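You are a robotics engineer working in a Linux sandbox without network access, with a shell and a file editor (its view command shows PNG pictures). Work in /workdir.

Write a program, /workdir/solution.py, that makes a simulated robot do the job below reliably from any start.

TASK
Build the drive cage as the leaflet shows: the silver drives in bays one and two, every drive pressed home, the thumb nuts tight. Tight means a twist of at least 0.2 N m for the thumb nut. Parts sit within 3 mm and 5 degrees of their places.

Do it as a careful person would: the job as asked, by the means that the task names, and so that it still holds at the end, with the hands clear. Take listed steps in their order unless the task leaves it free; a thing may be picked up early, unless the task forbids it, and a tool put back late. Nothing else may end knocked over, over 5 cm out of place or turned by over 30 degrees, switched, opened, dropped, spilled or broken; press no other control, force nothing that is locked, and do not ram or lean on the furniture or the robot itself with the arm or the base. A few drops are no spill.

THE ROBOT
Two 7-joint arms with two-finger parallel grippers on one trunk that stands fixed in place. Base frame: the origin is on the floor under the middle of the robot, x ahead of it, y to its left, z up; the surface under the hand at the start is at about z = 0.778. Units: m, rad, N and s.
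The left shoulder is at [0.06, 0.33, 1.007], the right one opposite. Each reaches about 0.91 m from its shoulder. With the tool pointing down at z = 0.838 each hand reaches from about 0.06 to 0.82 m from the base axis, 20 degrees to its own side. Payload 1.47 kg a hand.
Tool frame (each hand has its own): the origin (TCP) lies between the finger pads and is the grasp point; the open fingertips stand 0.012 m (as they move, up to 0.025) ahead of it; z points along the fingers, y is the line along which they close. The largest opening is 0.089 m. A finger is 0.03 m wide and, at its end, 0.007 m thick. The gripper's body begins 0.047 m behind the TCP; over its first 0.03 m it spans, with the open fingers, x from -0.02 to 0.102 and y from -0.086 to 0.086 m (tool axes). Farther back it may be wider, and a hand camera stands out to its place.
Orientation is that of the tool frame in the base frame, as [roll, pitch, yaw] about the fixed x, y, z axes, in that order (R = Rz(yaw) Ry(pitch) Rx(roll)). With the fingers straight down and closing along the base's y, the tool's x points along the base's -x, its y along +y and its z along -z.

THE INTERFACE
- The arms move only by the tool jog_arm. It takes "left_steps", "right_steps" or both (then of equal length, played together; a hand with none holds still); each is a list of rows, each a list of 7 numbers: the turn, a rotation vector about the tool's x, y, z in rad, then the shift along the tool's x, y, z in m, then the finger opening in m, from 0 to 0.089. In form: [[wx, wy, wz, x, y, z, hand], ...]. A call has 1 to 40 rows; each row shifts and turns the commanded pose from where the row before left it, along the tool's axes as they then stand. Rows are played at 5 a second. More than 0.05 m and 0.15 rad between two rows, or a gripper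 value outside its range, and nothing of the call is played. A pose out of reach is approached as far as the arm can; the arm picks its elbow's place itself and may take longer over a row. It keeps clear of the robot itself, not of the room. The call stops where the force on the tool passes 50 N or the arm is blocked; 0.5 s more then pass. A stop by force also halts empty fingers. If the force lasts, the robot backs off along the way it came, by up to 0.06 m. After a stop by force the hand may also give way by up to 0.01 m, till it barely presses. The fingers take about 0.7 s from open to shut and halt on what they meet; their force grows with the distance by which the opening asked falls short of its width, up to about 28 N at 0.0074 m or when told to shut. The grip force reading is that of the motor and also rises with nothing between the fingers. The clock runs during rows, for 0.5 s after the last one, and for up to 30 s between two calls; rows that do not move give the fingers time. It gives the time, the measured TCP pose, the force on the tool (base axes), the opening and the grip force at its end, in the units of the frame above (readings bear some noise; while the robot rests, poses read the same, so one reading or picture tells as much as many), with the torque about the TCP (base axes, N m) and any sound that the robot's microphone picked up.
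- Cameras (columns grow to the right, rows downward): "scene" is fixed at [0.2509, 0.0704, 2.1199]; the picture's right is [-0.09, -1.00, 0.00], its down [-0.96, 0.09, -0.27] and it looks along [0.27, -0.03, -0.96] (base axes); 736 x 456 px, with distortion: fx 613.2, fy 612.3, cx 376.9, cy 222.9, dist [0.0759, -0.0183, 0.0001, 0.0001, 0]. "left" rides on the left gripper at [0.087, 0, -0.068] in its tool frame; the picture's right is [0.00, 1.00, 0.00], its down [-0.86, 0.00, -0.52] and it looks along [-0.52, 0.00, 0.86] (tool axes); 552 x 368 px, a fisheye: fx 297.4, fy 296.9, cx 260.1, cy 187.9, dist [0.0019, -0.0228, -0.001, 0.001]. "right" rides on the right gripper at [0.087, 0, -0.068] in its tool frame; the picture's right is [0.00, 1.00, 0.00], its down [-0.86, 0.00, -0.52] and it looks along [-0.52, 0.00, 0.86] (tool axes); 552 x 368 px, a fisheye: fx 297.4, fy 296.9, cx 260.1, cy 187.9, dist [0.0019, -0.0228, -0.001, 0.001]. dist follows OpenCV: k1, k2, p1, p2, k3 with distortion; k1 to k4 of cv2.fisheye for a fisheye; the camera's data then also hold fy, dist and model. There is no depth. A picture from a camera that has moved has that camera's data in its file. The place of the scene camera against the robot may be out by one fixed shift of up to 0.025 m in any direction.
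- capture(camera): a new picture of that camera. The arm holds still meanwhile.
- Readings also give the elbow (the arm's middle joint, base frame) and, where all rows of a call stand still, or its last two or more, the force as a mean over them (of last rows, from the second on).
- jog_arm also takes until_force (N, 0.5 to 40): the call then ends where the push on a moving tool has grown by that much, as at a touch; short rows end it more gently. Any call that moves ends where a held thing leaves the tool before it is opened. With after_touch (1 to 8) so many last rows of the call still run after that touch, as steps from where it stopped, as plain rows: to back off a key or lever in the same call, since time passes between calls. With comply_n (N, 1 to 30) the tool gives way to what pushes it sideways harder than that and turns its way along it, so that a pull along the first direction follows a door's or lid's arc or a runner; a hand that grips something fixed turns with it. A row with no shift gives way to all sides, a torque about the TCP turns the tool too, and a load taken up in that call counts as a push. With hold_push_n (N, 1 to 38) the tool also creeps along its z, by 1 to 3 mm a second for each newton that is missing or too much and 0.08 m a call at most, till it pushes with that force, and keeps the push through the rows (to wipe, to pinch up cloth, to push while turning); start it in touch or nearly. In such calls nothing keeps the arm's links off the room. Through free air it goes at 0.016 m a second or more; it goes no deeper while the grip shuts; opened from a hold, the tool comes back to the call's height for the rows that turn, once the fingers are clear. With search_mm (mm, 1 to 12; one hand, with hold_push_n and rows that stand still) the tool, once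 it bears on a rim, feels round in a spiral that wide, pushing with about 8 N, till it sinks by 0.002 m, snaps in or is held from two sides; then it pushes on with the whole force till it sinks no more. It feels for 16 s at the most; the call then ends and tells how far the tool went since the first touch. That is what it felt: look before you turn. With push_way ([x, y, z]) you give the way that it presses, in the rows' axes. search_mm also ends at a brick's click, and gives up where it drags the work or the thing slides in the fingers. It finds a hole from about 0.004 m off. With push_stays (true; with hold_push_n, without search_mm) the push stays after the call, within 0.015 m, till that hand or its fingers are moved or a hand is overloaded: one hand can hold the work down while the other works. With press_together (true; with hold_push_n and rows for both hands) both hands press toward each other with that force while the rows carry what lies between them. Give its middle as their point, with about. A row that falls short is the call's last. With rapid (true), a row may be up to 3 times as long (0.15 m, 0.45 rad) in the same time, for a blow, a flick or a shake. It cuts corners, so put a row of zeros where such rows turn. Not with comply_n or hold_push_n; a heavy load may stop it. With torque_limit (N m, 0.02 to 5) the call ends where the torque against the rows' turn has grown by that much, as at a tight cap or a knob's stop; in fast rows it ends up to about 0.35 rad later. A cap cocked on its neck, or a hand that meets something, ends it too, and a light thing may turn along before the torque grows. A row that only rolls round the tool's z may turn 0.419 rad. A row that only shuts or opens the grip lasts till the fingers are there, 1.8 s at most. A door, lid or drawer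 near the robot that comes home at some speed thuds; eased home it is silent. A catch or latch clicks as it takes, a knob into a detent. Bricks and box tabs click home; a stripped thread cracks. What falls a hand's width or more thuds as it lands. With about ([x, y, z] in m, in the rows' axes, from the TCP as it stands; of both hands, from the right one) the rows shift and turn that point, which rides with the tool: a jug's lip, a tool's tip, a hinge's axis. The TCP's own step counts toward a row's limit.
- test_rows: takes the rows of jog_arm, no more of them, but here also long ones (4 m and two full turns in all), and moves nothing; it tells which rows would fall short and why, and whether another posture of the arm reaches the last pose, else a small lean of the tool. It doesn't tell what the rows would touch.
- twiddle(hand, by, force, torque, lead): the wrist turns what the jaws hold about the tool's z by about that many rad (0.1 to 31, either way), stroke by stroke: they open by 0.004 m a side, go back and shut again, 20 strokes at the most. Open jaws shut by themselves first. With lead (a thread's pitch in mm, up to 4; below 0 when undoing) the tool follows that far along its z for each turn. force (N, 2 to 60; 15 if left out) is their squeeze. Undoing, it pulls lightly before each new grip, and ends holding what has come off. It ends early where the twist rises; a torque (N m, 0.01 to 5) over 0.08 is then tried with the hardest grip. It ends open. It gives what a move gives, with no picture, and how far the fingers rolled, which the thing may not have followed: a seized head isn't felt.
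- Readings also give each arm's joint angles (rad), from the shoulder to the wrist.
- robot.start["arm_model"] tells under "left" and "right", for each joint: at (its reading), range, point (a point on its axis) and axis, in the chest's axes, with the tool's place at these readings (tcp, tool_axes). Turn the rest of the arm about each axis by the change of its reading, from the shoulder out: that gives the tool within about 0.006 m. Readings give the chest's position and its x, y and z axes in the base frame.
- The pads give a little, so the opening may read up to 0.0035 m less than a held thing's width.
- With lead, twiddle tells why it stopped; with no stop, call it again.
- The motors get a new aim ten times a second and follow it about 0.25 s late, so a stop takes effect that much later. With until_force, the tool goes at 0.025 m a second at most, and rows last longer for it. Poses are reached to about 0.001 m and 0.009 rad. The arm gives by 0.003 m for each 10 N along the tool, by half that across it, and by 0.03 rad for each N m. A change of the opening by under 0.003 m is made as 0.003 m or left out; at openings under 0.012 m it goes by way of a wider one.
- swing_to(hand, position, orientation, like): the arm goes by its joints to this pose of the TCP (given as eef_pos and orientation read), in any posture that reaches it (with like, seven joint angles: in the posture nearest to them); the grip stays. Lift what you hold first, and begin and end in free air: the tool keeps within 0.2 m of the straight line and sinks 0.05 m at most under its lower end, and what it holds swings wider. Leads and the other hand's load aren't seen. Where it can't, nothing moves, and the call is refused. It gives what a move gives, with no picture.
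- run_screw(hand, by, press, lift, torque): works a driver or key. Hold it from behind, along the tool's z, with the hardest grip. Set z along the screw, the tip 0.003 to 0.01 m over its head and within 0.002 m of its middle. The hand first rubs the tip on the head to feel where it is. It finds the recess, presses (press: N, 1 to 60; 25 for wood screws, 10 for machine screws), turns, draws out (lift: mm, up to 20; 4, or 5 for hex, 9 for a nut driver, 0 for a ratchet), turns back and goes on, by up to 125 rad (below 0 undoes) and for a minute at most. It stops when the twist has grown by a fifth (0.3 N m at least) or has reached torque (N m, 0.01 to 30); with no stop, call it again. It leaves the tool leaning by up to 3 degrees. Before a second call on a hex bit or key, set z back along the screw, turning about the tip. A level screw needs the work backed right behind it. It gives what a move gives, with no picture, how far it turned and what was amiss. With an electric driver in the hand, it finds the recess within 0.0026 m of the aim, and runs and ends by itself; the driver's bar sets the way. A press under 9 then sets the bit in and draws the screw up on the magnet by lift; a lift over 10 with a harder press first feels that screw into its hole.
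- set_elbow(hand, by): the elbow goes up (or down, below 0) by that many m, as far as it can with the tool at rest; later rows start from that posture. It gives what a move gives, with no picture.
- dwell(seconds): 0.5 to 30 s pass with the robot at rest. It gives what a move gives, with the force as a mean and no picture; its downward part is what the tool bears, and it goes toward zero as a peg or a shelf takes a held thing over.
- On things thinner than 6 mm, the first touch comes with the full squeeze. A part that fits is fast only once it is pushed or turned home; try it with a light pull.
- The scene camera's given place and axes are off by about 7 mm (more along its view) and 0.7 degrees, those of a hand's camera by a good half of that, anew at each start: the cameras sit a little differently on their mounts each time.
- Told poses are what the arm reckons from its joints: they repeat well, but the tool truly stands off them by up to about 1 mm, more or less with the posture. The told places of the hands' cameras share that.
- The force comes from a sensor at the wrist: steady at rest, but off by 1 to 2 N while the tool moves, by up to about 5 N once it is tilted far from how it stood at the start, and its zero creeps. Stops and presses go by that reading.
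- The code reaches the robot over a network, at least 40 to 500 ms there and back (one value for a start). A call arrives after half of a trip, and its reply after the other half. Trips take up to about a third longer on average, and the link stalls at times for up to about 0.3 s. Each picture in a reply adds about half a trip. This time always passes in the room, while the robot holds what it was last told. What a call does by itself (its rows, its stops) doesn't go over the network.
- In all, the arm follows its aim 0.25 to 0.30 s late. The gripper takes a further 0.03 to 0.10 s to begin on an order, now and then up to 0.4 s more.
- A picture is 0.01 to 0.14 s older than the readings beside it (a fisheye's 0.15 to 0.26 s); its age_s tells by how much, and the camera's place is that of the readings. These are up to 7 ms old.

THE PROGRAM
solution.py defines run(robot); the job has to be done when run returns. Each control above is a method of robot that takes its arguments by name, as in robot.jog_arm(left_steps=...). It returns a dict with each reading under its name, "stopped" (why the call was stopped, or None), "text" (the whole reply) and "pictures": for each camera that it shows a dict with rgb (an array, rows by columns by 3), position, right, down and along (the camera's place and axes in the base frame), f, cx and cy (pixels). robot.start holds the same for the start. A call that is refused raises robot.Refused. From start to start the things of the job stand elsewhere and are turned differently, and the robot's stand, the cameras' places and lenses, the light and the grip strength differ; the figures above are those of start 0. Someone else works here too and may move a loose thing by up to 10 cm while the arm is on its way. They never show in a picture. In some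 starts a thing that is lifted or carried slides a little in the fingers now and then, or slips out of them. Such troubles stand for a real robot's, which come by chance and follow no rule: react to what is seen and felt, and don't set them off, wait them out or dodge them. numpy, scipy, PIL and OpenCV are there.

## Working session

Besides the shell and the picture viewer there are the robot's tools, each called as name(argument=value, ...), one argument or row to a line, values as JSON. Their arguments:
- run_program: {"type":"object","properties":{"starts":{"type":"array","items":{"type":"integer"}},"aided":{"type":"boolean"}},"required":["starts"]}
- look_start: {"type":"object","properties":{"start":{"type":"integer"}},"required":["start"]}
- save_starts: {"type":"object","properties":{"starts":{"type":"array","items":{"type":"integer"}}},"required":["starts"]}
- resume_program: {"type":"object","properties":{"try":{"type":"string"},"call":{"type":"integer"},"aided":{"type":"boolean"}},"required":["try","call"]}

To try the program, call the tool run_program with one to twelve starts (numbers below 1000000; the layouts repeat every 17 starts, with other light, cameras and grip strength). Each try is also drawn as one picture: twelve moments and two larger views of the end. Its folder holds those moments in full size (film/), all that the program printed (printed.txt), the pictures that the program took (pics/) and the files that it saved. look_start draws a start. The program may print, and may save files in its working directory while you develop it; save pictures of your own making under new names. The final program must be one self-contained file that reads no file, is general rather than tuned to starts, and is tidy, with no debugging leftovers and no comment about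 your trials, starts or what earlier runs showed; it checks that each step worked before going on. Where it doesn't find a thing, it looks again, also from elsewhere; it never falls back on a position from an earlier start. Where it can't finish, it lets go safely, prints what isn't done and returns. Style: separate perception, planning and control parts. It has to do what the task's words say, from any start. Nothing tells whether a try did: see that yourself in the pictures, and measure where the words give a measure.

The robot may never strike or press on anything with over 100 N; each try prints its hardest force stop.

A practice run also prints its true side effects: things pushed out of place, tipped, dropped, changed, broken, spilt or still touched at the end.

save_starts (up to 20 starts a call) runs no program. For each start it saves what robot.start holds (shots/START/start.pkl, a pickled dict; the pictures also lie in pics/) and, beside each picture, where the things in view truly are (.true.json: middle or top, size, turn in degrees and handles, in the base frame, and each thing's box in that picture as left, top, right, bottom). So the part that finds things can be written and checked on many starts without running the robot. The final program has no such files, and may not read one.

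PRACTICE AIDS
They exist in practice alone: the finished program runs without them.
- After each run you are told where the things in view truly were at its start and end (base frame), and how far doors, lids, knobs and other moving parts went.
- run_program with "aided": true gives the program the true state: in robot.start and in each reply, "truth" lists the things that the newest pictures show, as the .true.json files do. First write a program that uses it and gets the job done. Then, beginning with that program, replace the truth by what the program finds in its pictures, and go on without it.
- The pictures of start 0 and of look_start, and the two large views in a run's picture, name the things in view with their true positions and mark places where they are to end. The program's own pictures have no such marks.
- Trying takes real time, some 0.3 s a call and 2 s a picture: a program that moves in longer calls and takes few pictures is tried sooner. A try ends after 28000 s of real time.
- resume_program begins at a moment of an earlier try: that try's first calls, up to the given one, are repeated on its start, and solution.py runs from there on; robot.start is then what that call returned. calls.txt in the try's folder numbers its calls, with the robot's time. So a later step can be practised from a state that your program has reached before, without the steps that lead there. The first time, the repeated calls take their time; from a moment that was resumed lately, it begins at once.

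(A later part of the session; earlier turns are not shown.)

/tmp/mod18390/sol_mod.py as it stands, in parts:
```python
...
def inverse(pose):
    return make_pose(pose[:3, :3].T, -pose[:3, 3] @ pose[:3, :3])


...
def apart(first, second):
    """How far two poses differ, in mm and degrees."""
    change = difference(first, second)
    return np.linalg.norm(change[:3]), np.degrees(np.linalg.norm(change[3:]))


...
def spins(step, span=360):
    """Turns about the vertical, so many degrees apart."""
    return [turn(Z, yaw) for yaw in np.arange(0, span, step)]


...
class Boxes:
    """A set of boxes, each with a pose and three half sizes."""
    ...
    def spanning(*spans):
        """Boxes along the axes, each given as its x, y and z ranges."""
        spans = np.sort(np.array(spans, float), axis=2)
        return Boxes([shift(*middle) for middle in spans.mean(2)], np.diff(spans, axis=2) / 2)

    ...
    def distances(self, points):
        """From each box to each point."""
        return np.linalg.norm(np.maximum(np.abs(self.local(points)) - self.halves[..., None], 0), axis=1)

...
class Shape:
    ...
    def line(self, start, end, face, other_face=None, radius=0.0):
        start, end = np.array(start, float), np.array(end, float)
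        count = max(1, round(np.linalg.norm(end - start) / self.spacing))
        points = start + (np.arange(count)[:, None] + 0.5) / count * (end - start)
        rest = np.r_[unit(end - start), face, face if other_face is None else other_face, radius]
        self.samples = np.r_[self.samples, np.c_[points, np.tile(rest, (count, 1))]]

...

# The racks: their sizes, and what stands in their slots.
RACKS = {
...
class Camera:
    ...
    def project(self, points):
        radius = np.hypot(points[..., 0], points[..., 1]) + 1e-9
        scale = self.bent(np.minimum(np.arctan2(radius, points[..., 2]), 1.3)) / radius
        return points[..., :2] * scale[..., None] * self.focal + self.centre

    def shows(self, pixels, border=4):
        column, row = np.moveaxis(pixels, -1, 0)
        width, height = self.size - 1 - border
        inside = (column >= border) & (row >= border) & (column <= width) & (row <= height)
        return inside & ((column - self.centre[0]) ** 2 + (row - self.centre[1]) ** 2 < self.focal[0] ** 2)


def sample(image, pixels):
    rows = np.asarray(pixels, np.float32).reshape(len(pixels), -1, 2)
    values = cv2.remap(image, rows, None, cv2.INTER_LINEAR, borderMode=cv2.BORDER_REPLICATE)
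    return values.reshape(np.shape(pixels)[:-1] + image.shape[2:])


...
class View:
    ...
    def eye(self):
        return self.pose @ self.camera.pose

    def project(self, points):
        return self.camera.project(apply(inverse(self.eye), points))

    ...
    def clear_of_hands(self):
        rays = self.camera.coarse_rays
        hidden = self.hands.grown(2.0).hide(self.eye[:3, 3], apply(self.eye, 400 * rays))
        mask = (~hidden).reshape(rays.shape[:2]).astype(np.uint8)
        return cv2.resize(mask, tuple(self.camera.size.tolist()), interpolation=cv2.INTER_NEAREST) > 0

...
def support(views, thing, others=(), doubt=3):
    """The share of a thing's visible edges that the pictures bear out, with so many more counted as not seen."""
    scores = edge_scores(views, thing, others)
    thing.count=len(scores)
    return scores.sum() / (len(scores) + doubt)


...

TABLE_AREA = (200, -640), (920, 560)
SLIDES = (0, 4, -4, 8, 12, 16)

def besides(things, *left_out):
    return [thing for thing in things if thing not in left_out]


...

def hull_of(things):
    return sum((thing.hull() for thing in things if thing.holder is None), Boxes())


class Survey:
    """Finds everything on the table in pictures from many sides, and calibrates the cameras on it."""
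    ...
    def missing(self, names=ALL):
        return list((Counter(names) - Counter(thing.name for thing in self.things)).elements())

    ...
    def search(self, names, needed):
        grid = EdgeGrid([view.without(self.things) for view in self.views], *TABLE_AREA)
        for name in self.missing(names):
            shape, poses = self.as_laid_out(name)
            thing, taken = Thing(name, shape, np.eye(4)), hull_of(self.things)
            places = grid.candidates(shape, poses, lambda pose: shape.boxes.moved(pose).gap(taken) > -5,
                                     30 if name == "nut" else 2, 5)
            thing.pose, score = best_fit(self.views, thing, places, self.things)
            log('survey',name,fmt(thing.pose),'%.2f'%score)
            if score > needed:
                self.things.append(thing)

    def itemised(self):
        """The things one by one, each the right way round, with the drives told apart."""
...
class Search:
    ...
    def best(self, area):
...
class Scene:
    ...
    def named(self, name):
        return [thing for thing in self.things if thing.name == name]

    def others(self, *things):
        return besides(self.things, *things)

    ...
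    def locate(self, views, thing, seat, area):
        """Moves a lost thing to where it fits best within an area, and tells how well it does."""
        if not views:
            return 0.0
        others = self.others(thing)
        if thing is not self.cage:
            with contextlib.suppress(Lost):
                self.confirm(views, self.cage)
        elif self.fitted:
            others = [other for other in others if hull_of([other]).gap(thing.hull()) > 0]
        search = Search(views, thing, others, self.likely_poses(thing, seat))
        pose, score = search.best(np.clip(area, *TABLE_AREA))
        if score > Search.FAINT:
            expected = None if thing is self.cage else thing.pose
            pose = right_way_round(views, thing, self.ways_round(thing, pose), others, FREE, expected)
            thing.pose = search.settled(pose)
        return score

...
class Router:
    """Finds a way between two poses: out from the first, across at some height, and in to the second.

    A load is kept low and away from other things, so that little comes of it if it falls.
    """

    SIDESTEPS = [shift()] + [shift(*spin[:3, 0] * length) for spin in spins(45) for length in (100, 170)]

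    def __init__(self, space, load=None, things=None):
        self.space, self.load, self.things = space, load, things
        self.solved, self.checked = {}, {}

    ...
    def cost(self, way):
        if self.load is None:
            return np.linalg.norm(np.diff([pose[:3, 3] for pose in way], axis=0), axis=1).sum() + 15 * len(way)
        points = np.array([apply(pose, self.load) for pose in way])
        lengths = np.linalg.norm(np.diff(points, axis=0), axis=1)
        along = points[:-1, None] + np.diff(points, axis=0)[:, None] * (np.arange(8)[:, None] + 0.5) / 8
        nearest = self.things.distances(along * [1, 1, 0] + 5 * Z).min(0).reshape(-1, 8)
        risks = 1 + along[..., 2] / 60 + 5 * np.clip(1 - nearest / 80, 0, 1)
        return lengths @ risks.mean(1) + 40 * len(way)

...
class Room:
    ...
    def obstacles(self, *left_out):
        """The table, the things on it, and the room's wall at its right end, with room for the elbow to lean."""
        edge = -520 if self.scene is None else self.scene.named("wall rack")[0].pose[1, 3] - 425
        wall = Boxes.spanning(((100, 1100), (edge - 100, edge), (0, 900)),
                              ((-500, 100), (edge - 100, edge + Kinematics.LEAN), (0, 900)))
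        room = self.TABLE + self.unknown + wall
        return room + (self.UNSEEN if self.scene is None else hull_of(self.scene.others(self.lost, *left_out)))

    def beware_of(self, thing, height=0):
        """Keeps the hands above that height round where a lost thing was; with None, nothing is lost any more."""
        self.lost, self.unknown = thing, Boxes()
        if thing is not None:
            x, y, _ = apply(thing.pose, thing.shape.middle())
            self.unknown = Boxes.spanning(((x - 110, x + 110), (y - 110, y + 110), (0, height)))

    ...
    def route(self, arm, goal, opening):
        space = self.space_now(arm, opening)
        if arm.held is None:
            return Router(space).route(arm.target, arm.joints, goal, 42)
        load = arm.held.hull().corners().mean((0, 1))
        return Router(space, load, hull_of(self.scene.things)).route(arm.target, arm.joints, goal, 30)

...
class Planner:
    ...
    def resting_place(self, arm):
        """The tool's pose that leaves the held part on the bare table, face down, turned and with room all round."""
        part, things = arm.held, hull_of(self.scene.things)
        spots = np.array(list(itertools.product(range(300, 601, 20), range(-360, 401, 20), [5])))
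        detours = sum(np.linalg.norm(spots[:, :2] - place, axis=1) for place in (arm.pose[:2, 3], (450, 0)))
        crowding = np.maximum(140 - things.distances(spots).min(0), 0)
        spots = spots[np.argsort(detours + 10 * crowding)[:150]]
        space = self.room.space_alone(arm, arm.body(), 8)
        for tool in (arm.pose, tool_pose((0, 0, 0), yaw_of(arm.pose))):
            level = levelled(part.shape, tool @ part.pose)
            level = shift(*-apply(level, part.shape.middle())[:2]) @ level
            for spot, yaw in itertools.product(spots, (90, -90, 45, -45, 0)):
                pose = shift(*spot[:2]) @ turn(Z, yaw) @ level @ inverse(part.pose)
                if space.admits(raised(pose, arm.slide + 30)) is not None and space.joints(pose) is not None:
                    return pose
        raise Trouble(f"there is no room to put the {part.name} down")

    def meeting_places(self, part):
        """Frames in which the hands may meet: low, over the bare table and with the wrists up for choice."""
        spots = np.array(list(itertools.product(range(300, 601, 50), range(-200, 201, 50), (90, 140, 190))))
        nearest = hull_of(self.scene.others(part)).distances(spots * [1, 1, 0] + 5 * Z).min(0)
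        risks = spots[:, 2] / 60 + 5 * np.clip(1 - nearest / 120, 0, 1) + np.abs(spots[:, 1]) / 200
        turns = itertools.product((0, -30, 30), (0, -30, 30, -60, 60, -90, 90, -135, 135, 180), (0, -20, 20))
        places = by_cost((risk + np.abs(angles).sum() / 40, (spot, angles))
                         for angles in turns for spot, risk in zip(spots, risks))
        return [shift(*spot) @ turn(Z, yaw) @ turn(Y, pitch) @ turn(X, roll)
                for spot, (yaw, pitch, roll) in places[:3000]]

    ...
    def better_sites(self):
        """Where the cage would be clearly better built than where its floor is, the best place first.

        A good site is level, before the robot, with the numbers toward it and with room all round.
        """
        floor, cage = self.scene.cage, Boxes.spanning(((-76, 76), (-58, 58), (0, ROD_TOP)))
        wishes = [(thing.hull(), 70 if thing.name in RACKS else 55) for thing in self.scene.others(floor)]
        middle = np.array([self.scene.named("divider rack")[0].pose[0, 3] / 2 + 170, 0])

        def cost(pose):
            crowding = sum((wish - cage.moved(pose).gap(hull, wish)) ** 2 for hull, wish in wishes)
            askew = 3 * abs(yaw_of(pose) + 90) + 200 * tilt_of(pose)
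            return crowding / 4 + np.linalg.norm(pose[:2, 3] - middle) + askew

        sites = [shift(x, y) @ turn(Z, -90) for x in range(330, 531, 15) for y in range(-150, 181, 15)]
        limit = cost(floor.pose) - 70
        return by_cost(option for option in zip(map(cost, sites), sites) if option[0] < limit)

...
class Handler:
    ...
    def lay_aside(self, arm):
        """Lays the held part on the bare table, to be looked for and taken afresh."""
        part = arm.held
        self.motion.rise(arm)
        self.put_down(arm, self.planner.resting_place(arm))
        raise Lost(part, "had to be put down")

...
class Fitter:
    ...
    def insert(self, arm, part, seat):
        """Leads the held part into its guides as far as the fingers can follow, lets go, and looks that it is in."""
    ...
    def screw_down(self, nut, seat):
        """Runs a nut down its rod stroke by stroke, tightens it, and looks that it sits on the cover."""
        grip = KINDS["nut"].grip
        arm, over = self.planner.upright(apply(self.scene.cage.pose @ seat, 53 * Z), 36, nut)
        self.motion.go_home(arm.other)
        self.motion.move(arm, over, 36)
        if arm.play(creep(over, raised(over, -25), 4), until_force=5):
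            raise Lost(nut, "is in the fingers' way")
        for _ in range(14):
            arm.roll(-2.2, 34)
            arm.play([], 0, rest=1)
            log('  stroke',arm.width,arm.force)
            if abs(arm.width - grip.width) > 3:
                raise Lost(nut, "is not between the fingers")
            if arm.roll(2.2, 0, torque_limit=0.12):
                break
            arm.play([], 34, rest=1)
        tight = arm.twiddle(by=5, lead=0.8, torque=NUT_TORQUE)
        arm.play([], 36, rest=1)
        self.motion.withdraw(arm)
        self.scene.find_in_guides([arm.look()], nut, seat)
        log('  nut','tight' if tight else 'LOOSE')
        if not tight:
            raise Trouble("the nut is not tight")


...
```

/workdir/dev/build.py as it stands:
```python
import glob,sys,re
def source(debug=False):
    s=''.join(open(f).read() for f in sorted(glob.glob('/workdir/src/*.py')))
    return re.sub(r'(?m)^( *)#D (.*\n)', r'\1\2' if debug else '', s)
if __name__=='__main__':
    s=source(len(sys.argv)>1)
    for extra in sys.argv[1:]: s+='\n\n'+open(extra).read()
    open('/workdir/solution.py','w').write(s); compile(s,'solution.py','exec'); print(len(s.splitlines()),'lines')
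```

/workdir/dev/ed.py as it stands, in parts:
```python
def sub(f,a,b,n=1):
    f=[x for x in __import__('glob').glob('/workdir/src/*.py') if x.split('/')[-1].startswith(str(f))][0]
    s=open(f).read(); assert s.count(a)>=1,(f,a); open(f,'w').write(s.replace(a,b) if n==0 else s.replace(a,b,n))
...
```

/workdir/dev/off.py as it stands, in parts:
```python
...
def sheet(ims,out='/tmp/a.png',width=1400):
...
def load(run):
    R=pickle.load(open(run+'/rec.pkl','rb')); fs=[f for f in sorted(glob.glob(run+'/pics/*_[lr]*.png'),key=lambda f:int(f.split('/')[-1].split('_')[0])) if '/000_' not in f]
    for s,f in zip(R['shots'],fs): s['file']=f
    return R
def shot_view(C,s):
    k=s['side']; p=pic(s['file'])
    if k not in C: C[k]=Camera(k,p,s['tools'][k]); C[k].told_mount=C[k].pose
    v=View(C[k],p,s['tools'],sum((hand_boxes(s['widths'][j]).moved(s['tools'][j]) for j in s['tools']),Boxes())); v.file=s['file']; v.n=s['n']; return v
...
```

```bash
cd /workdir; for r in runs/04[0-3]_*; do [ -f $r/log.txt ] && echo "$r $(grep -m1 'survey divider rack' $r/log.txt | sed 's/.*rack//; s/yaw.*//') $(grep 'survey leaflet' $r/log.txt | sed 's/.*leaflet//' | tr '\n' ' ') $(grep 'survey wall rack' $r/log.txt | awk '{print $NF}' | tr '\n' ' ')"; done | sed 's/runs.//; s/tilt 0.0//'; grep -h -B1 '  nut tight' runs/04[0-3]_*/log.txt | grep seat | sed 's/.*\[ *//' | awk '{print $3}' | sort -n | awk '{a[NR]=$1} END{print NR,a[1],a[2],a[int(NR*.05)],a[int(NR/2)],a[int(NR*.95)],a[NR-2],a[NR-1],a[NR]}'; grep -c LOOSE runs/04[0-3]_*/log.txt | grep -v ':0'; cat dev/off.py
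```

```text
040_start1  (490.1,243.4,-0.0)   (769.8,63.0,0.0) yaw -94.4  0.51  0.42 
040_start10  (538.4,245.1,0.0)   (811.7,41.7,0.0) yaw -88.3  0.58  0.47 
040_start12  (541.5,194.7,-0.0)   (799.3,-124.8,0.0) yaw -84.1  0.59  0.39 
040_start14  (542.4,245.0,0.0)   (779.6,123.6,0.0) yaw -91.3  0.60  0.41 
040_start2  (491.3,294.3,0.0)   (757.2,138.3,0.0) yaw -98.4  0.52  0.40 
040_start4  (491.0,296.5,-0.0)   (753.7,70.8,0.0) yaw -92.7  0.47  0.39 
040_start6  (488.9,295.0,0.0)   (739.2,149.7,0.0) yaw -96.6  0.54  0.36 
040_start8  (490.0,244.8,0.0)   (747.2,109.4,0.0) yaw -83.9  0.53  0.44 
041_start100  (541.1,244.6,-0.0)   (824.1,60.9,0.0) yaw -95.2  0.60  0.48 
041_start101  (589.7,243.3,0.0)   (861.8,14.6,0.0) yaw -87.7  0.62  0.44 
041_start102  (590.5,245.3,0.0)   (833.3,-24.5,0.0) yaw -95.1  0.60  0.46 
041_start105  (590.0,194.7,-0.0)   (804.5,20.5,0.0) yaw -90.3  0.58  0.42 
041_start107  (541.8,344.9,0.0)   (787.1,32.0,0.0) yaw -87.7  0.49  0.39 
041_start109  (490.3,245.2,0.0)   (731.7,125.9,0.0) yaw -92.4  0.53  0.40 
041_start111  (490.9,294.3,0.0)   (755.7,110.2,0.0) yaw -79.7  0.59  0.39 
041_start113  (491.1,194.5,-0.0)   (754.7,-127.1,0.0) yaw -95.0  0.54  0.37 
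041_start115  (490.1,245.3,0.0)   (724.7,-70.4,-0.0) yaw -89.4  0.49  0.42 
041_start121  (490.7,295.8,-0.0)   (757.0,138.0,0.0) yaw -98.6  0.56  0.42 
042_start200  (490.6,245.0,-0.0)   (724.0,-70.6,0.0) yaw -89.6  0.50  0.40 
042_start201  (539.4,245.2,0.0)   (774.0,117.5,0.0) yaw -91.1  0.62  0.46 
042_start202  (539.9,244.5,-0.0)   (824.0,61.3,0.0) yaw -95.2  0.62  0.44 
042_start203  (590.0,244.6,-0.0)   0.45 
042_start204  (589.9,243.5,0.0)   (834.3,-14.3,0.0) yaw -95.1  0.58  0.43 
042_start205  (490.7,243.0,0.0)   (769.6,62.0,0.0) yaw -94.4  0.58  0.36 
042_start206  (490.6,296.0,0.0)   (757.1,138.3,0.0) yaw -98.5  0.58  0.37 
042_start207  (590.5,194.9,-0.0)   (804.5,21.0,0.0) yaw -90.3  0.64  0.44 
042_start208  (489.9,295.5,-0.0)   (753.6,70.8,0.0) yaw -92.8  0.47  0.38 
042_start209  (541.1,346.0,-0.0)   (787.3,33.1,0.0) yaw -87.5  0.52  0.47 
042_start210  (490.4,295.8,-0.0)   (738.7,150.6,0.0) yaw -96.6  0.55  0.41 
042_start211   0.43 
043_start300  (489.8,194.5,-0.0)   (759.0,-134.7,0.0) yaw -94.3  0.56  0.37 
043_start301  (541.2,194.5,-0.0)   (799.4,-123.5,0.0) yaw -84.2  0.60  0.42 
043_start302  (490.3,245.6,0.0)   (723.2,-70.7,0.0) yaw -89.6  0.55  0.44 
043_start303  (540.9,245.3,-0.0)   (778.7,123.3,0.0) yaw -91.4  0.62  0.47 
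043_start304  (540.2,244.5,0.0)   (227.2,8.6,0.0) yaw -90.0  0.55  0.39 
043_start305  (590.3,245.8,0.0)   (862.7,16.4,-0.0) yaw -87.7  0.67  0.37 
043_start306  (590.4,243.2,0.0)   (834.0,-14.9,0.0) yaw -95.0  0.60  0.45 
043_start307  (490.0,244.7,-0.0)   (770.5,64.7,0.0) yaw -94.3  0.52  0.48 
043_start308  (491.1,296.7,0.0)   (757.7,137.9,0.0) yaw -98.6  0.59  0.36 
043_start309  (591.8,195.0,0.0)   (804.8,20.8,0.0) yaw -90.2  0.57  0.33 
104 -0.7 -0.5 -0.3 0.5 1.3 1.9 2.2 2.5
runs/043_start302/log.txt:2
"""offline helpers: from off import * gives the program's names too"""
import os; os.environ["OPENBLAS_NUM_THREADS"]="1"; os.environ["OMP_NUM_THREADS"]="1"
import sys,json,glob,time,pickle; sys.path.insert(0,'/workdir/dev')
import build
_d=f'/tmp/mod{os.getpid()}'; os.makedirs(_d,exist_ok=True); open(_d+'/sol_mod.py','w').write(build.source(True)+'\nlog=print\nfmt=lambda p:f"({p[0,3]:.1f},{p[1,3]:.1f},{p[2,3]:.1f}) yaw {yaw_of(p):.1f} tilt {tilt_of(p):.1f}"'); sys.path.insert(0,_d)
from sol_mod import *
np.set_printoptions(precision=2,suppress=True,linewidth=200)
def pic(f):
    p=json.load(open(f[:-4]+'.json')); p['rgb']=cv2.imread(f)[:,:,::-1].copy(); return p
def start_of(n): return pickle.load(open(f'/workdir/shots/{n%17}/start.pkl','rb'))
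def rtool(r,side): return make_pose(Rotation.from_euler('xyz',r[side+'_orientation']).as_matrix(),np.array(r[side+'_eef_pos'])*1000-778*Z)
def cams(n,run=None):
    s=start_of(n); return {k:Camera(k,pic(f'{run}/pics/000_{k}.png') if run else s['pictures'][k],rtool(s,k)) for k in ('left','right')}
def view(C,f,w=None):
    k='left' if 'left' in f.split('/')[-1] else 'right'; v=View(C[k],pic(f),{},Boxes()); v.file=f; v.w=w
    if w is not None and 'hand_boxes' in globals(): v.hands=hand_boxes(w).moved(v.pose)
    return v
def overlay(v,things,others=(),scale=3,crop=None,g=1.0,reach=2,pad=12):
    im=cv2.resize(np.dstack([np.clip(v.image**g*255,0,255).astype(np.uint8)]*3),None,fx=scale,fy=scale,interpolation=cv2.INTER_CUBIC).copy(); allp=[]
    for _,t,seen in sightings([v],things,others):
        P,off,st,_=measure(v,t,seen,reach); T=t.shape.outline(t.pose_in(v),v.eye[:3,3])[1][seen]
        a=v.project(P); d=unit(v.project(P+0.1*T)-a); allp.append(a)
        for ai,di,o,s in zip(a,d,off,st):
            q=s*np.exp(-(o/1.2)**2); c=(0,255,0) if q>0.5 else (0,255,255) if q>0.2 else (0,0,255)
            p0,p1=(((ai+k*di+0.5)*scale-0.5)*16 for k in (-0.9,0.9)); cv2.line(im,tuple(p0.astype(int)),tuple(p1.astype(int)),c,1,cv2.LINE_AA,4)
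    if crop is None and allp:
        a=np.concatenate(allp); crop=[*np.maximum(a.min(0)-pad,0),*(a.max(0)+pad)]
    if crop is not None and crop!='all':
        x0,y0,x1,y1=(int(c*scale) for c in crop); im=im[y0:y1,x0:x1]
    return im
def sheet(ims,out='/tmp/a.png',width=1400):
    rows=[[]]
    for i in ims:
        i=cv2.copyMakeBorder(i[:,:width-3],0,3,0,3,0)
        if sum(j.shape[1] for j in rows[-1])+i.shape[1]>width: rows.append([])
        rows[-1].append(i)
    R=[]
    for r in rows:
        H=max(i.shape[0] for i in r); R.append(np.hstack([cv2.copyMakeBorder(i,0,H-i.shape[0],0,0,0) for i in r]))
    W=max(r.shape[1] for r in R); cv2.imwrite(out,np.vstack([cv2.copyMakeBorder(r,0,0,0,W-r.shape[1],0) for r in R]))
def fmt(p): return f'({p[0,3]:.1f},{p[1,3]:.1f},{p[2,3]:.1f}) yaw {yaw_of(p):.1f} tilt {tilt_of(p):.1f}'
def truths(n): return json.load(open(f'/workdir/shots/{n%17}/pics/000_scene.true.json'))['things']
def ortho(v,pose,ax,val,ur,vr,s=5,g=1,grid=10):
    u=np.arange(ur[0]*s,ur[1]*s+1)/s; w=np.arange(vr[1]*s,vr[0]*s-1,-1)/s
    U,V=np.meshgrid(u,w); W=np.full_like(U,val)
    vs=v if isinstance(v,list) else [v]
    P=apply(pose,np.stack({'z':(U,V,W),'y':(U,W,V),'x':(W,U,V)}[ax],-1))
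    im=np.mean([cv2.remap(np.dstack([x.image]*3),x.project(P).astype(np.float32),None,cv2.INTER_CUBIC) for x in vs],0)
    im=np.clip(im,0,1)**g; lo,hi=np.percentile(im,[0.5,99.5]); im=np.clip((im-lo)/(hi-lo)*255,0,255).astype(np.uint8).copy()
    for a in range(int(np.ceil(ur[0]/grid))*grid,int(ur[1])+1,grid):
        cv2.putText(im,str(a),(int((a-ur[0])*s)-8,10),0,0.35,(0,255,255),1)
        for b in range(int(np.ceil(vr[0]/grid))*grid,int(vr[1])+1,grid):
            cv2.drawMarker(im,(int((a-ur[0])*s),int((vr[1]-b)*s)),(0,0,255),cv2.MARKER_CROSS,5,1)
    for b in range(int(np.ceil(vr[0]/grid))*grid,int(vr[1])+1,grid): cv2.putText(im,str(b),(0,int((vr[1]-b)*s)+4),0,0.35,(0,255,255),1)
    return im
TOLD=make_pose(Rotation.from_matrix(np.array([[0,1,0],[-0.856,0,-0.517],[-0.517,0,0.856]]).T).as_matrix(),(86.8,0,-67.6))@nudge([-0.43,0.1,0.11,0.00022,0.00174,0.00015])
def cams(n,run=None):
    s=start_of(n); return {k:Camera(k,p,picture_pose(p)@inverse(TOLD)) for k in ('left','right') for p in [pic(f'{run}/pics/000_{k}.png') if run else s['pictures'][k]]}
def mount_err(c): return difference(c.told_mount,c.pose)*[1,1,1,1e3,1e3,1e3]
def audit(pairs,others=(),reach=3,fold=None,minn=25):
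    """pairs: (views, thing). per straight edge (folded by symmetry): the shift in mm that fits best"""
    G={}
    for views,th in pairs:
        S=th.shape.samples
        for v,_,seen in sightings(views,[th],[o for o in others if o is not th]):
            P,off,st,g=measure(v,th,seen,reach); g=g@th.pose_in(v)[:3,:3]
            for s,o,w,gi in zip(S[seen],off,st,g):
                a=np.abs(s[3:6]).argmax()
                if abs(s[3+a])<0.999: continue
                p=s[:3].copy(); gi=gi.copy(); p[a]=0
                for k in (fold or ()):
                    if p[k]<0: p[k]*=-1; gi[k]*=-1
                if s[12]: G.setdefault(('post',abs(s[12])),[]).append((o,w,np.array([np.linalg.norm(gi)*-np.sign(s[12])*np.sign(gi@np.cross(s[:3]-apply(inverse(th.pose_in(v)),v.eye[:3,3]),s[3:6])*(1 if not fold else 0) or 1),0,0]))); continue
                G.setdefault(('xyz'[a],*np.round(p,1)),[]).append((o,w,gi))
    for k,L in sorted(G.items(),key=str):
        if len(L)<minn or k[0]=='post': continue
        o,w,g=(np.array(x) for x in zip(*L)); x=np.zeros(3)
        for sc in (2,1,0.7,0.7):
            ww=w/(1+((o-g@x)/sc)**2); H=g.T*ww@g+np.eye(3)*3; x=np.linalg.solve(H,g.T@(ww*o))
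        print('  ',k[0],np.array(k[1:]),'n',len(L),'str %.2f in %.2f'%(w.mean(),(w*np.exp(-((o-g@x)/1.2)**2)).mean()),'shift',np.round(x,1)+0,'sd',np.round(np.sqrt(np.diag(np.linalg.inv(H)))*(np.array(list('xyz'))!=k[0]),1))
def load2():
    D=pickle.load(open('/workdir/dev/fit2.pkl','rb')); C=cams(2); V={}
    for k in C: C[k].pose=D['C'][k]
    for k,(f,p) in D['V'].items(): V[k]=view(C,f,89); V[k].pose=p
    sh=dict(floor=floor_shape,bp=backplane_shape,w=wall_shape,cover=cover_shape,div=divider_shape,dr=drive_shape,rw=lambda:rack_shape(166,88,24),rdiv=lambda:rack_shape(212,94,24),rdr=lambda:rack_shape(226,92,29))
    return C,V,{n:Thing(n,sh[n.rstrip('0123456789')](),p) for n,p in D['T'].items()}
def survey_views(run,n,w=None):
    C=cams(n,run); fs=[f for f in sorted(glob.glob(run+'/pics/*_[lr]*.png')) if '/000_' not in f]
    return C,[view(C,f,w) for f in fs]
def load(run):
    R=pickle.load(open(run+'/rec.pkl','rb')); fs=[f for f in sorted(glob.glob(run+'/pics/*_[lr]*.png'),key=lambda f:int(f.split('/')[-1].split('_')[0])) if '/000_' not in f]
    for s,f in zip(R['shots'],fs): s['file']=f
    return R
def shot_view(C,s):
    k=s['side']; p=pic(s['file'])
    if k not in C: C[k]=Camera(k,p,s['tools'][k]); C[k].told_mount=C[k].pose
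    v=View(C[k],p,s['tools'],sum((hand_boxes(s['widths'][j]).moved(s['tools'][j]) for j in s['tools']),Boxes())); v.file=s['file']; v.n=s['n']; return v
def true_pose(t): return shift(t['centre'][0]*1e3,t['centre'][1]*1e3,(t['centre'][2]-t['size'][2]/2)*1e3-778)@turn(Z,t['yaw'])
def saved_things(run):
    P,T,C=pickle.load(open(run+'/fit.pkl','rb'))
    return [Thing(n,shape_of(n),p) for n,p in T]+[Thing('stand',stand_shape(),at_height(p,0)) for n,p in T if n=='backplane']
def shape_of(n): return stand_shape() if n=='stand' else empty_rack(n) if n in RACKS else leaflet_shape() if n=='leaflet' else KINDS[n].shape
def state(R,*ns):
    """views at these call numbers and the scene as believed before the first"""
    S=[s for s in R['shots'] if s['n'] in ns]; C={}; V=[shot_view(C,s) for s in S]
    for k in C: C[k].pose=S[0]['mounts'][k]
    sc=Scene([Thing(n,shape_of(n),p,h) for n,p,h in S[0]['things']])
    for n,seat in S[0]['fitted']: sc.cage.shape=sc.cage.shape.joined(shape_of(n),seat)
    return V,sc,S
def held_of(sc): return next(t for t in sc.things if t.holder)
def truth_of(S,name): return [(np.array(t['centre'])*1e3-778*Z,t['yaw'],t['tilt']) for s in S[:1] for t in s['truth'] or [] if name in t['name']]
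```

```bash
cd /workdir; ls runs/043_start304/pics | head -50; python3 - <<'E'
import glob,cv2,numpy as np
fs=sorted(glob.glob('/workdir/runs/043_start304/pics/*.png'))
fs=[f for f in fs if 'scene' not in f][:20]
ims=[cv2.resize(cv2.imread(f),(330,220),interpolation=cv2.INTER_AREA) for f in fs]
while len(ims)%4: ims.append(0*ims[0])
cv2.imwrite('/tmp/a.png',np.vstack([np.hstack(ims[i:i+4]) for i in range(0,len(ims),4)]))
E
```

```text
000_left.json
000_left.png
000_right.json
000_right.png
000_scene.json
000_scene.png
006_left.json
006_left.png
010_right.json
010_right.png
015_left.json
015_left.png
018_left.json
018_left.png
020_left.json
020_left.png
023_left.json
023_left.png
026_left.json
026_left.png
029_left.json
029_left.png
032_left.json
032_left.png
035_left.json
035_left.png
041_right.json
041_right.png
044_right.json
044_right.png
046_right.json
046_right.png
049_right.json
049_right.png
052_right.json
052_right.png
055_right.json
055_right.png
058_right.json
058_right.png
061_right.json
061_right.png
064_right.json
064_right.png
077_right.json
077_right.png
093_left.json
093_left.png
108_left.json
108_left.png
```

View /tmp/a.png

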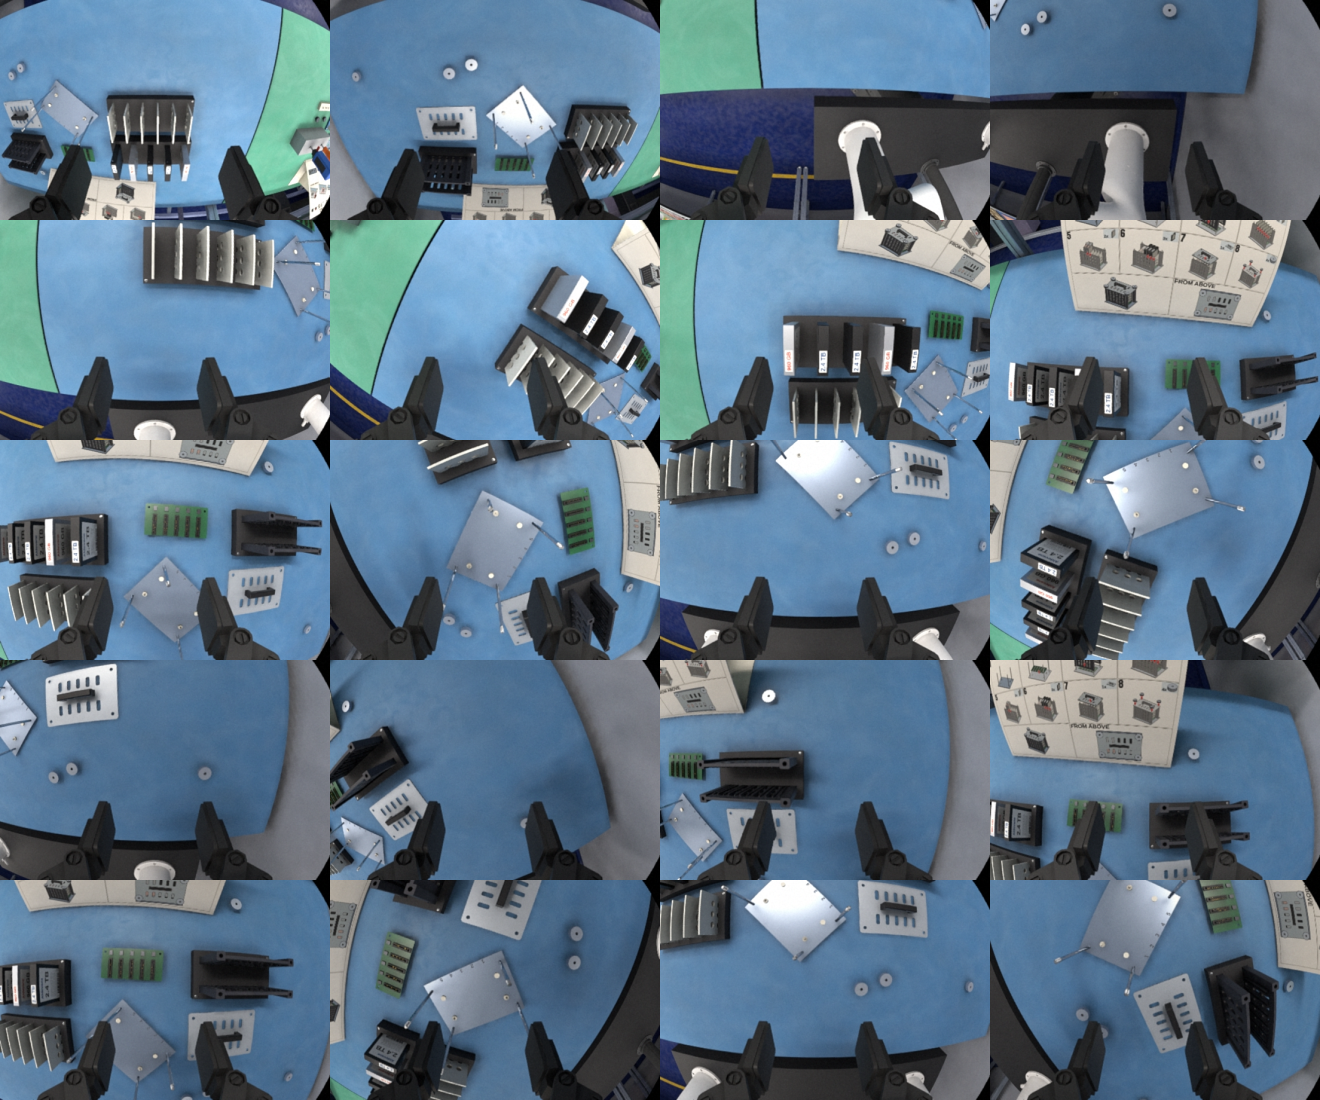

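```bash
cd /workdir; cat > /tmp/edge.py <<'E'
import sys; sys.path.insert(0,'/workdir/dev')
from off import *
ims=[]
for run in ['043_start300','043_start304','043_start306','043_start308']:
    R=load('runs/'+run); S=[s for s in R['shots'] if not s['things']]; first=next(s for s in R['shots'] if s['things']); C={}; V=[shot_view(C,s) for s in S]
    for k in C: C[k].pose=first['mounts'][k]
    rack=next(p for n,p,_ in first['things'] if n=='divider rack'); print(run,rack[:2,3])
    xs=np.arange(-450,620,3.0); ys=np.arange(-1000,500,3.0); P=np.stack(np.meshgrid(xs+rack[0,3],ys+rack[1,3],[0],indexing='ij'),-1)[:,:,0]
    tot=np.zeros(P.shape[:2]); cnt=tot.copy()
    for v in V:
        px=v.project(P); ok=v.camera.shows(px)&(sample(v.clear_of_hands().astype(np.float32),px)>0.9); tot+=ok*sample(v.image,px); cnt+=ok
    im=np.dstack([(np.clip(tot/np.maximum(cnt,1),0,1)*255).astype(np.uint8)]*3).copy()
    for x in range(-400,601,100): cv2.putText(im,str(x),(0,int((x+450)/3)+4),0,0.35,(0,255,255),1); cv2.line(im,(30,int((x+450)/3)),(500,int((x+450)/3)),(0,120,255),1) if x in(-300,) else 0
    for y in range(-900,401,100): cv2.putText(im,str(y//100),(int((y+1000)/3)-6,10),0,0.35,(0,255,255),1); cv2.line(im,(int((y+1000)/3),12),(int((y+1000)/3),25),(0,120,255),1)
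    ims.append(im)
    m=(tot/np.maximum(cnt,1)); prof=np.abs(np.diff(m[:,200:380].mean(1))); i=prof[20:80].argmax()+20; print(' near edge',xs[i]+1.5)
    prof=np.abs(np.diff(m[70:200].mean(0))); i=prof[20:110].argmax()+20; print(' right end',ys[i]+1.5)
sheet(ims,width=1020)
E
python3 /tmp/edge.py
```

```text
043_start300 [490.18 194.97]
 near edge -310.5
 right end -869.5
043_start304 [540.08 244.95]
 near edge -310.5
 right end -866.5
043_start306 [590.29 244.78]
 near edge -310.5
 right end -866.5
043_start308 [490.97 295.59]
 near edge -310.5
 right end -866.5
```

View /tmp/a.png

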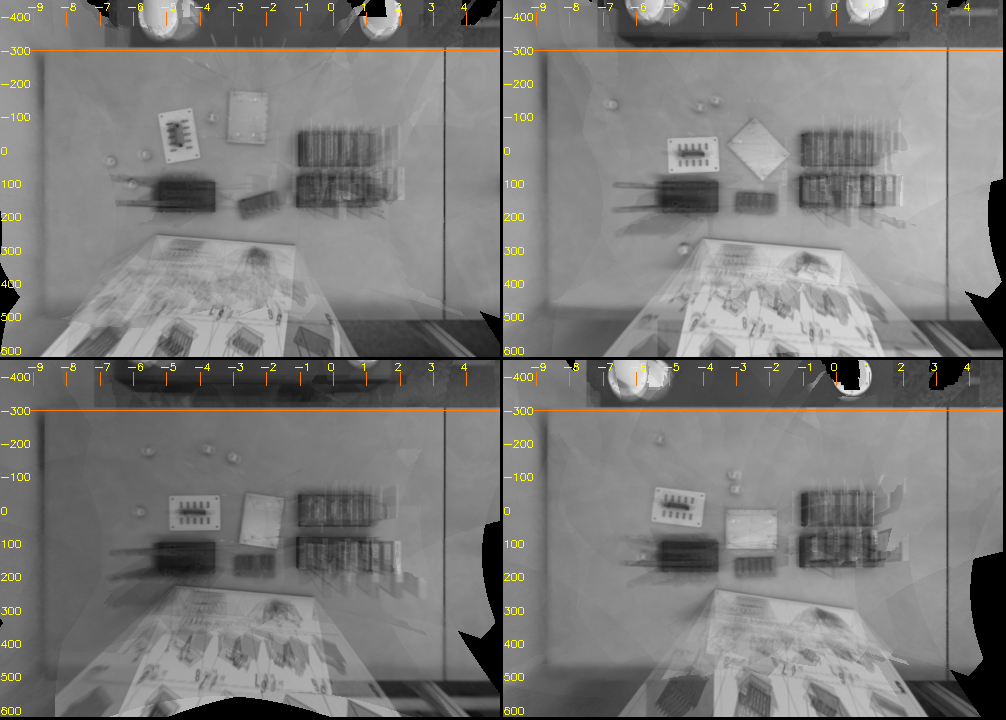

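```bash
cd /workdir; python3 - <<'E'
import sys; sys.path.insert(0,'dev')
from ed import *
sub('10','''# The racks: their sizes''','''# The racks are fixed to the table: its near right and far left corners, from the middle of the dividers' rack.
TABLE_CORNERS = np.array([(-311, -865), (500, 333)])

# The racks: their sizes''')
sub('30','''TABLE_AREA = (200, -640), (920, 560)
''','''WORK_AREA = np.array([(200, -640), (920, 560)])
''')
sub('30','''def hull_of(things):''','''def table_corners(things):
    return next((thing.pose[:2, 3] + TABLE_CORNERS for thing in things if thing.name == "divider rack"), WORK_AREA)


def search_area(things, area=WORK_AREA):
    """As much of an area as is on the table, and clear of the table's own edges."""
    return np.clip(np.clip(area, *WORK_AREA), *table_corners(things) + [[15], [-15]])


def hull_of(things):''')
sub('30','''for view in self.views], *TABLE_AREA)''','''for view in self.views], *search_area(self.things))''')
sub('30','''search.best(np.clip(area, *TABLE_AREA))''','''search.best(search_area(self.things, area))''')
sub('80','TABLE_AREA','WORK_AREA')
sub('50','''self.scene.named("wall rack")[0].pose[1, 3] - 425''','''table_corners(self.scene.things)[0, 1]''')
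sub('50','''    def beware_of(self''','''    def brink(self):
        """The drop before the table's near edge."""
        return Boxes.spanning(((-500, table_corners(self.scene.things)[0, 0]), (-900, 900), (0, 10)))

    def hazards(self, *left_out):
        """What a part should neither fall on nor be left near."""
        return hull_of(self.scene.others(*left_out)) + self.brink()

    def beware_of(self''')
sub('50','Router(space, load, hull_of(self.scene.things))','Router(space, load, self.hazards())')
sub('50','''        part, things = arm.held, hull_of(self.scene.things)
''','''        part = arm.held
''')
sub('50','140 - things.distances(spots)','140 - self.room.hazards().distances(spots)')
sub('50','nearest = hull_of(self.scene.others(part)).distances','nearest = self.room.hazards(part).distances')
sub('50','''for thing in self.scene.others(floor)]
        middle = np.array([self.scene.named("divider rack")[0].pose[0, 3] / 2 + 170, 0])
''','''for thing in self.scene.others(floor)]
        wishes.append((self.room.brink(), 55))
        middle = np.array([table_corners(self.scene.things)[0, 0] / 2 + 325, 0])
''')
sub('40','''    A load is kept low and away from other things, so''','''    A load is kept low and away from hazards, so''')
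sub('40','''load=None, things=None):
        self.space, self.load, self.things = space, load, things''','''load=None, hazards=None):
        self.space, self.load, self.hazards = space, load, hazards''')
sub('40','self.things.distances(along','self.hazards.distances(along')
sub('80','''        if not tight:
''','''        if not tight or (inverse(self.scene.cage.pose @ seat) @ nut.pose)[2, 3] > 3.5:
''')
E
grep -n TABLE_AREA src/*.py dev/*.py; cat > dev/sur.py <<'E'
"""replays the surveys of runs"""
import sys; sys.path.insert(0,'/workdir/dev')
from off import *
import sol_mod as M
def one(run):
    R=load(run); S=[s for s in R['shots'] if not s['things']]; C={}; V=[shot_view(C,s) for s in S]; L=[]; M.log=lambda *a:L.append(a)
    sv=Survey(V,60); sup=' '.join('%s%.0f'%(t.name[:2],100*support(V,t,besides(sv.things,t))) for t in sv.things); T=sv.itemised(); old=next((s['things'] for s in R['shots'] if s['things']),[])
    worst=max(((min((apart(t.pose@s,p)[0]+apart(t.pose@s,p)[1]*(t.name not in('nut','leaflet','stand')) for n,p,_ in old if n==t.name for s in (spins(180) if 'rack' in t.name or t.name in('divider','cover') else [np.eye(4)])),default=999),t.name) for t in T))
    W=[a for a in L if a[0]=='   way']; m=[(a[1][:2],sorted([float(a[3]),float(b[3])])[::-1]) for a,b in zip(W[::2],W[1::2])]
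    return f"{run[5:]} {sv.missing()} worst {worst[0]:.1f} {worst[1][:5]} {sup} "+' '.join(f'{n}:{min((x-y for k,(x,y) in m if k==n)):.0f}' for n in ('wa','bl','fl','ba'))
import multiprocessing
with multiprocessing.Pool(2) as P:
    for r in P.imap(one,[r for r in sorted(sum((glob.glob('runs/'+g) for g in sys.argv[1:]),[])) if os.path.exists(r+'/rec.pkl')]): print(r.replace("'",''),flush=True)
E
timeout 570 python3 dev/sur.py '043_*' '042_*' '041_*'
```

```text
dev/loc.py:11:    m0=apply(th.pose,th.shape.middle()); area=c.get('area') or (TABLE_AREA if V[0].pose[2,3]>230 and abs(abs(V[0].pose[1,3])-320)<60 and len(V)>13 and max(abs(v.pose[1,3]) for v in V[:8])>340 and run[5:8]=='039' and 0 else (m0[:2]-200,m0[:2]+200))
041_start100 [] worst 4.9 leafl wa56 di66 dr56 fl72 co82 ba65 le66 nu69 nu69 nu69 nu69 wa:168 bl:100 fl:3 ba:190
041_start101 [] worst 9.1 leafl wa55 di61 dr52 fl70 co81 ba66 le61 nu70 nu70 nu66 nu64 wa:234 bl:79 fl:3 ba:192
041_start102 [] worst 9.4 leafl wa54 di66 dr57 fl74 co83 ba66 le63 nu77 nu75 nu72 nu69 wa:256 bl:80 fl:4 ba:208
041_start105 [] worst 2.6 leafl wa51 di62 dr57 fl73 co78 ba63 le44 nu72 nu71 nu69 nu68 wa:141 bl:125 fl:3 ba:175
041_start107 [] worst 0.1 leafl wa58 di57 dr57 fl78 co84 ba65 le49 nu73 nu71 nu67 nu64 wa:287 bl:38 fl:3 ba:171
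041_start109 [] worst 0.1 leafl wa54 di62 dr58 fl74 co83 ba66 le54 nu77 nu76 nu74 nu69 wa:160 bl:100 fl:2 ba:228
041_start111 [] worst 0.0 leafl wa55 di65 dr61 fl75 co84 ba71 le59 nu77 nu75 nu73 nu71 wa:274 bl:47 fl:4 ba:212
041_start113 [] worst 0.0 wall  wa57 di60 dr56 fl73 co81 ba68 le54 nu74 nu72 nu70 nu68 wa:165 bl:98 fl:2 ba:215
041_start115 [] worst 0.2 leafl wa50 di59 dr53 fl69 co75 ba63 le49 nu73 nu70 nu69 nu65 wa:171 bl:95 fl:2 ba:206
041_start121 [] worst 0.1 leafl wa58 di68 dr63 fl75 co86 ba72 le56 nu75 nu75 nu74 nu74 wa:260 bl:50 fl:4 ba:232
042_start200 [] worst 0.6 leafl wa56 di67 dr60 fl76 co79 ba71 le51 nu79 nu76 nu73 nu71 wa:168 bl:105 fl:2 ba:253
042_start201 [] worst 4.3 leafl wa61 di67 dr57 fl73 co84 ba68 le56 nu76 nu74 nu72 nu69 wa:221 bl:96 fl:6 ba:197
042_start202 [] worst 5.5 leafl wa61 di69 dr59 fl75 co84 ba70 le68 nu76 nu75 nu74 nu72 wa:253 bl:118 fl:4 ba:212
042_start203 [] worst 999.0 wall  wa52 di66 dr56 fl72 co80 ba64 le65 nu72 nu71 nu67 nu65 wa:178 bl:81 fl:2 ba:210
042_start204 [] worst 11.7 leafl wa53 di64 dr57 fl75 co82 ba65 le52 nu71 nu71 nu69 nu69 wa:175 bl:85 fl:4 ba:178
042_start205 [] worst 0.2 leafl wa52 di58 dr54 fl71 co77 ba63 le57 nu69 nu68 nu64 nu62 wa:167 bl:92 fl:1 ba:216
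042_start206 [] worst 0.0 leafl wa56 di62 dr60 fl73 co85 ba70 le58 nu72 nu71 nu67 nu66 wa:278 bl:29 fl:3 ba:227
042_start207 [] worst 1.2 leafl wa53 di58 dr55 fl73 co81 ba64 le52 nu67 nu66 nu66 nu63 wa:196 bl:102 fl:2 ba:181
042_start208 [] worst 1.2 leafl wa52 di64 dr60 fl72 co83 ba67 le56 nu76 nu75 nu72 nu70 wa:217 bl:50 fl:3 ba:220
042_start209 [] worst 1.0 leafl wa61 di64 dr57 fl77 co84 ba67 le51 nu73 nu72 nu69 nu68 wa:349 bl:40 fl:4 ba:195
042_start210 [] worst 0.0 leafl wa54 di65 dr62 fl77 co83 ba68 le54 nu73 nu72 nu69 nu68 wa:254 bl:64 fl:4 ba:210
042_start211 [] worst 999.0 wall  wa56 di64 dr58 fl75 co84 ba67 le52 nu81 nu77 nu75 nu73 wa:175 bl:110 fl:2 ba:230
043_start300 [] worst 0.0 black wa55 di65 dr59 fl74 co82 ba68 le56 nu74 nu72 nu69 nu68 wa:136 bl:120 fl:3 ba:234
043_start301 [] worst 0.0 nut wa60 di60 dr54 fl72 co81 ba65 le60 nu73 nu72 nu66 nu62 wa:172 bl:138 fl:2 ba:181
043_start302 [] worst 1.2 leafl wa60 di69 dr61 fl77 co81 ba74 le50 nu78 nu75 nu74 nu74 wa:179 bl:102 fl:3 ba:271
043_start303 [] worst 1.8 leafl wa64 di67 dr60 fl77 co85 ba70 le59 nu79 nu76 nu74 nu72 wa:284 bl:108 fl:8 ba:205
043_start304 [] worst 595.9 leafl wa59 di64 dr56 fl73 co83 ba67 le55 nu70 nu70 nu67 nu66 wa:233 bl:84 fl:3 ba:201
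043_start305 [] worst 0.1 leafl wa51 di63 dr55 fl73 co80 ba64 le67 nu73 nu66 nu65 nu63 wa:159 bl:71 fl:2 ba:185
043_start306 [] worst 7.5 leafl wa51 di64 dr55 fl74 co82 ba62 le62 nu73 nu73 nu72 nu70 wa:154 bl:74 fl:4 ba:188
043_start307 [] worst 1.2 leafl wa57 di67 dr60 fl77 co80 ba70 le52 nu75 nu74 nu73 nu68 wa:175 bl:106 fl:2 ba:234
043_start308 [] worst 0.2 leafl wa50 di61 dr58 fl70 co81 ba65 le58 nu68 nu66 nu65 nu63 wa:190 bl:27 fl:2 ba:210
043_start309 [] worst 1.3 leafl wa49 di61 dr56 fl71 co77 ba60 le49 nu67 nu66 nu65 nu64 wa:74 bl:127 fl:2 ba:168
```

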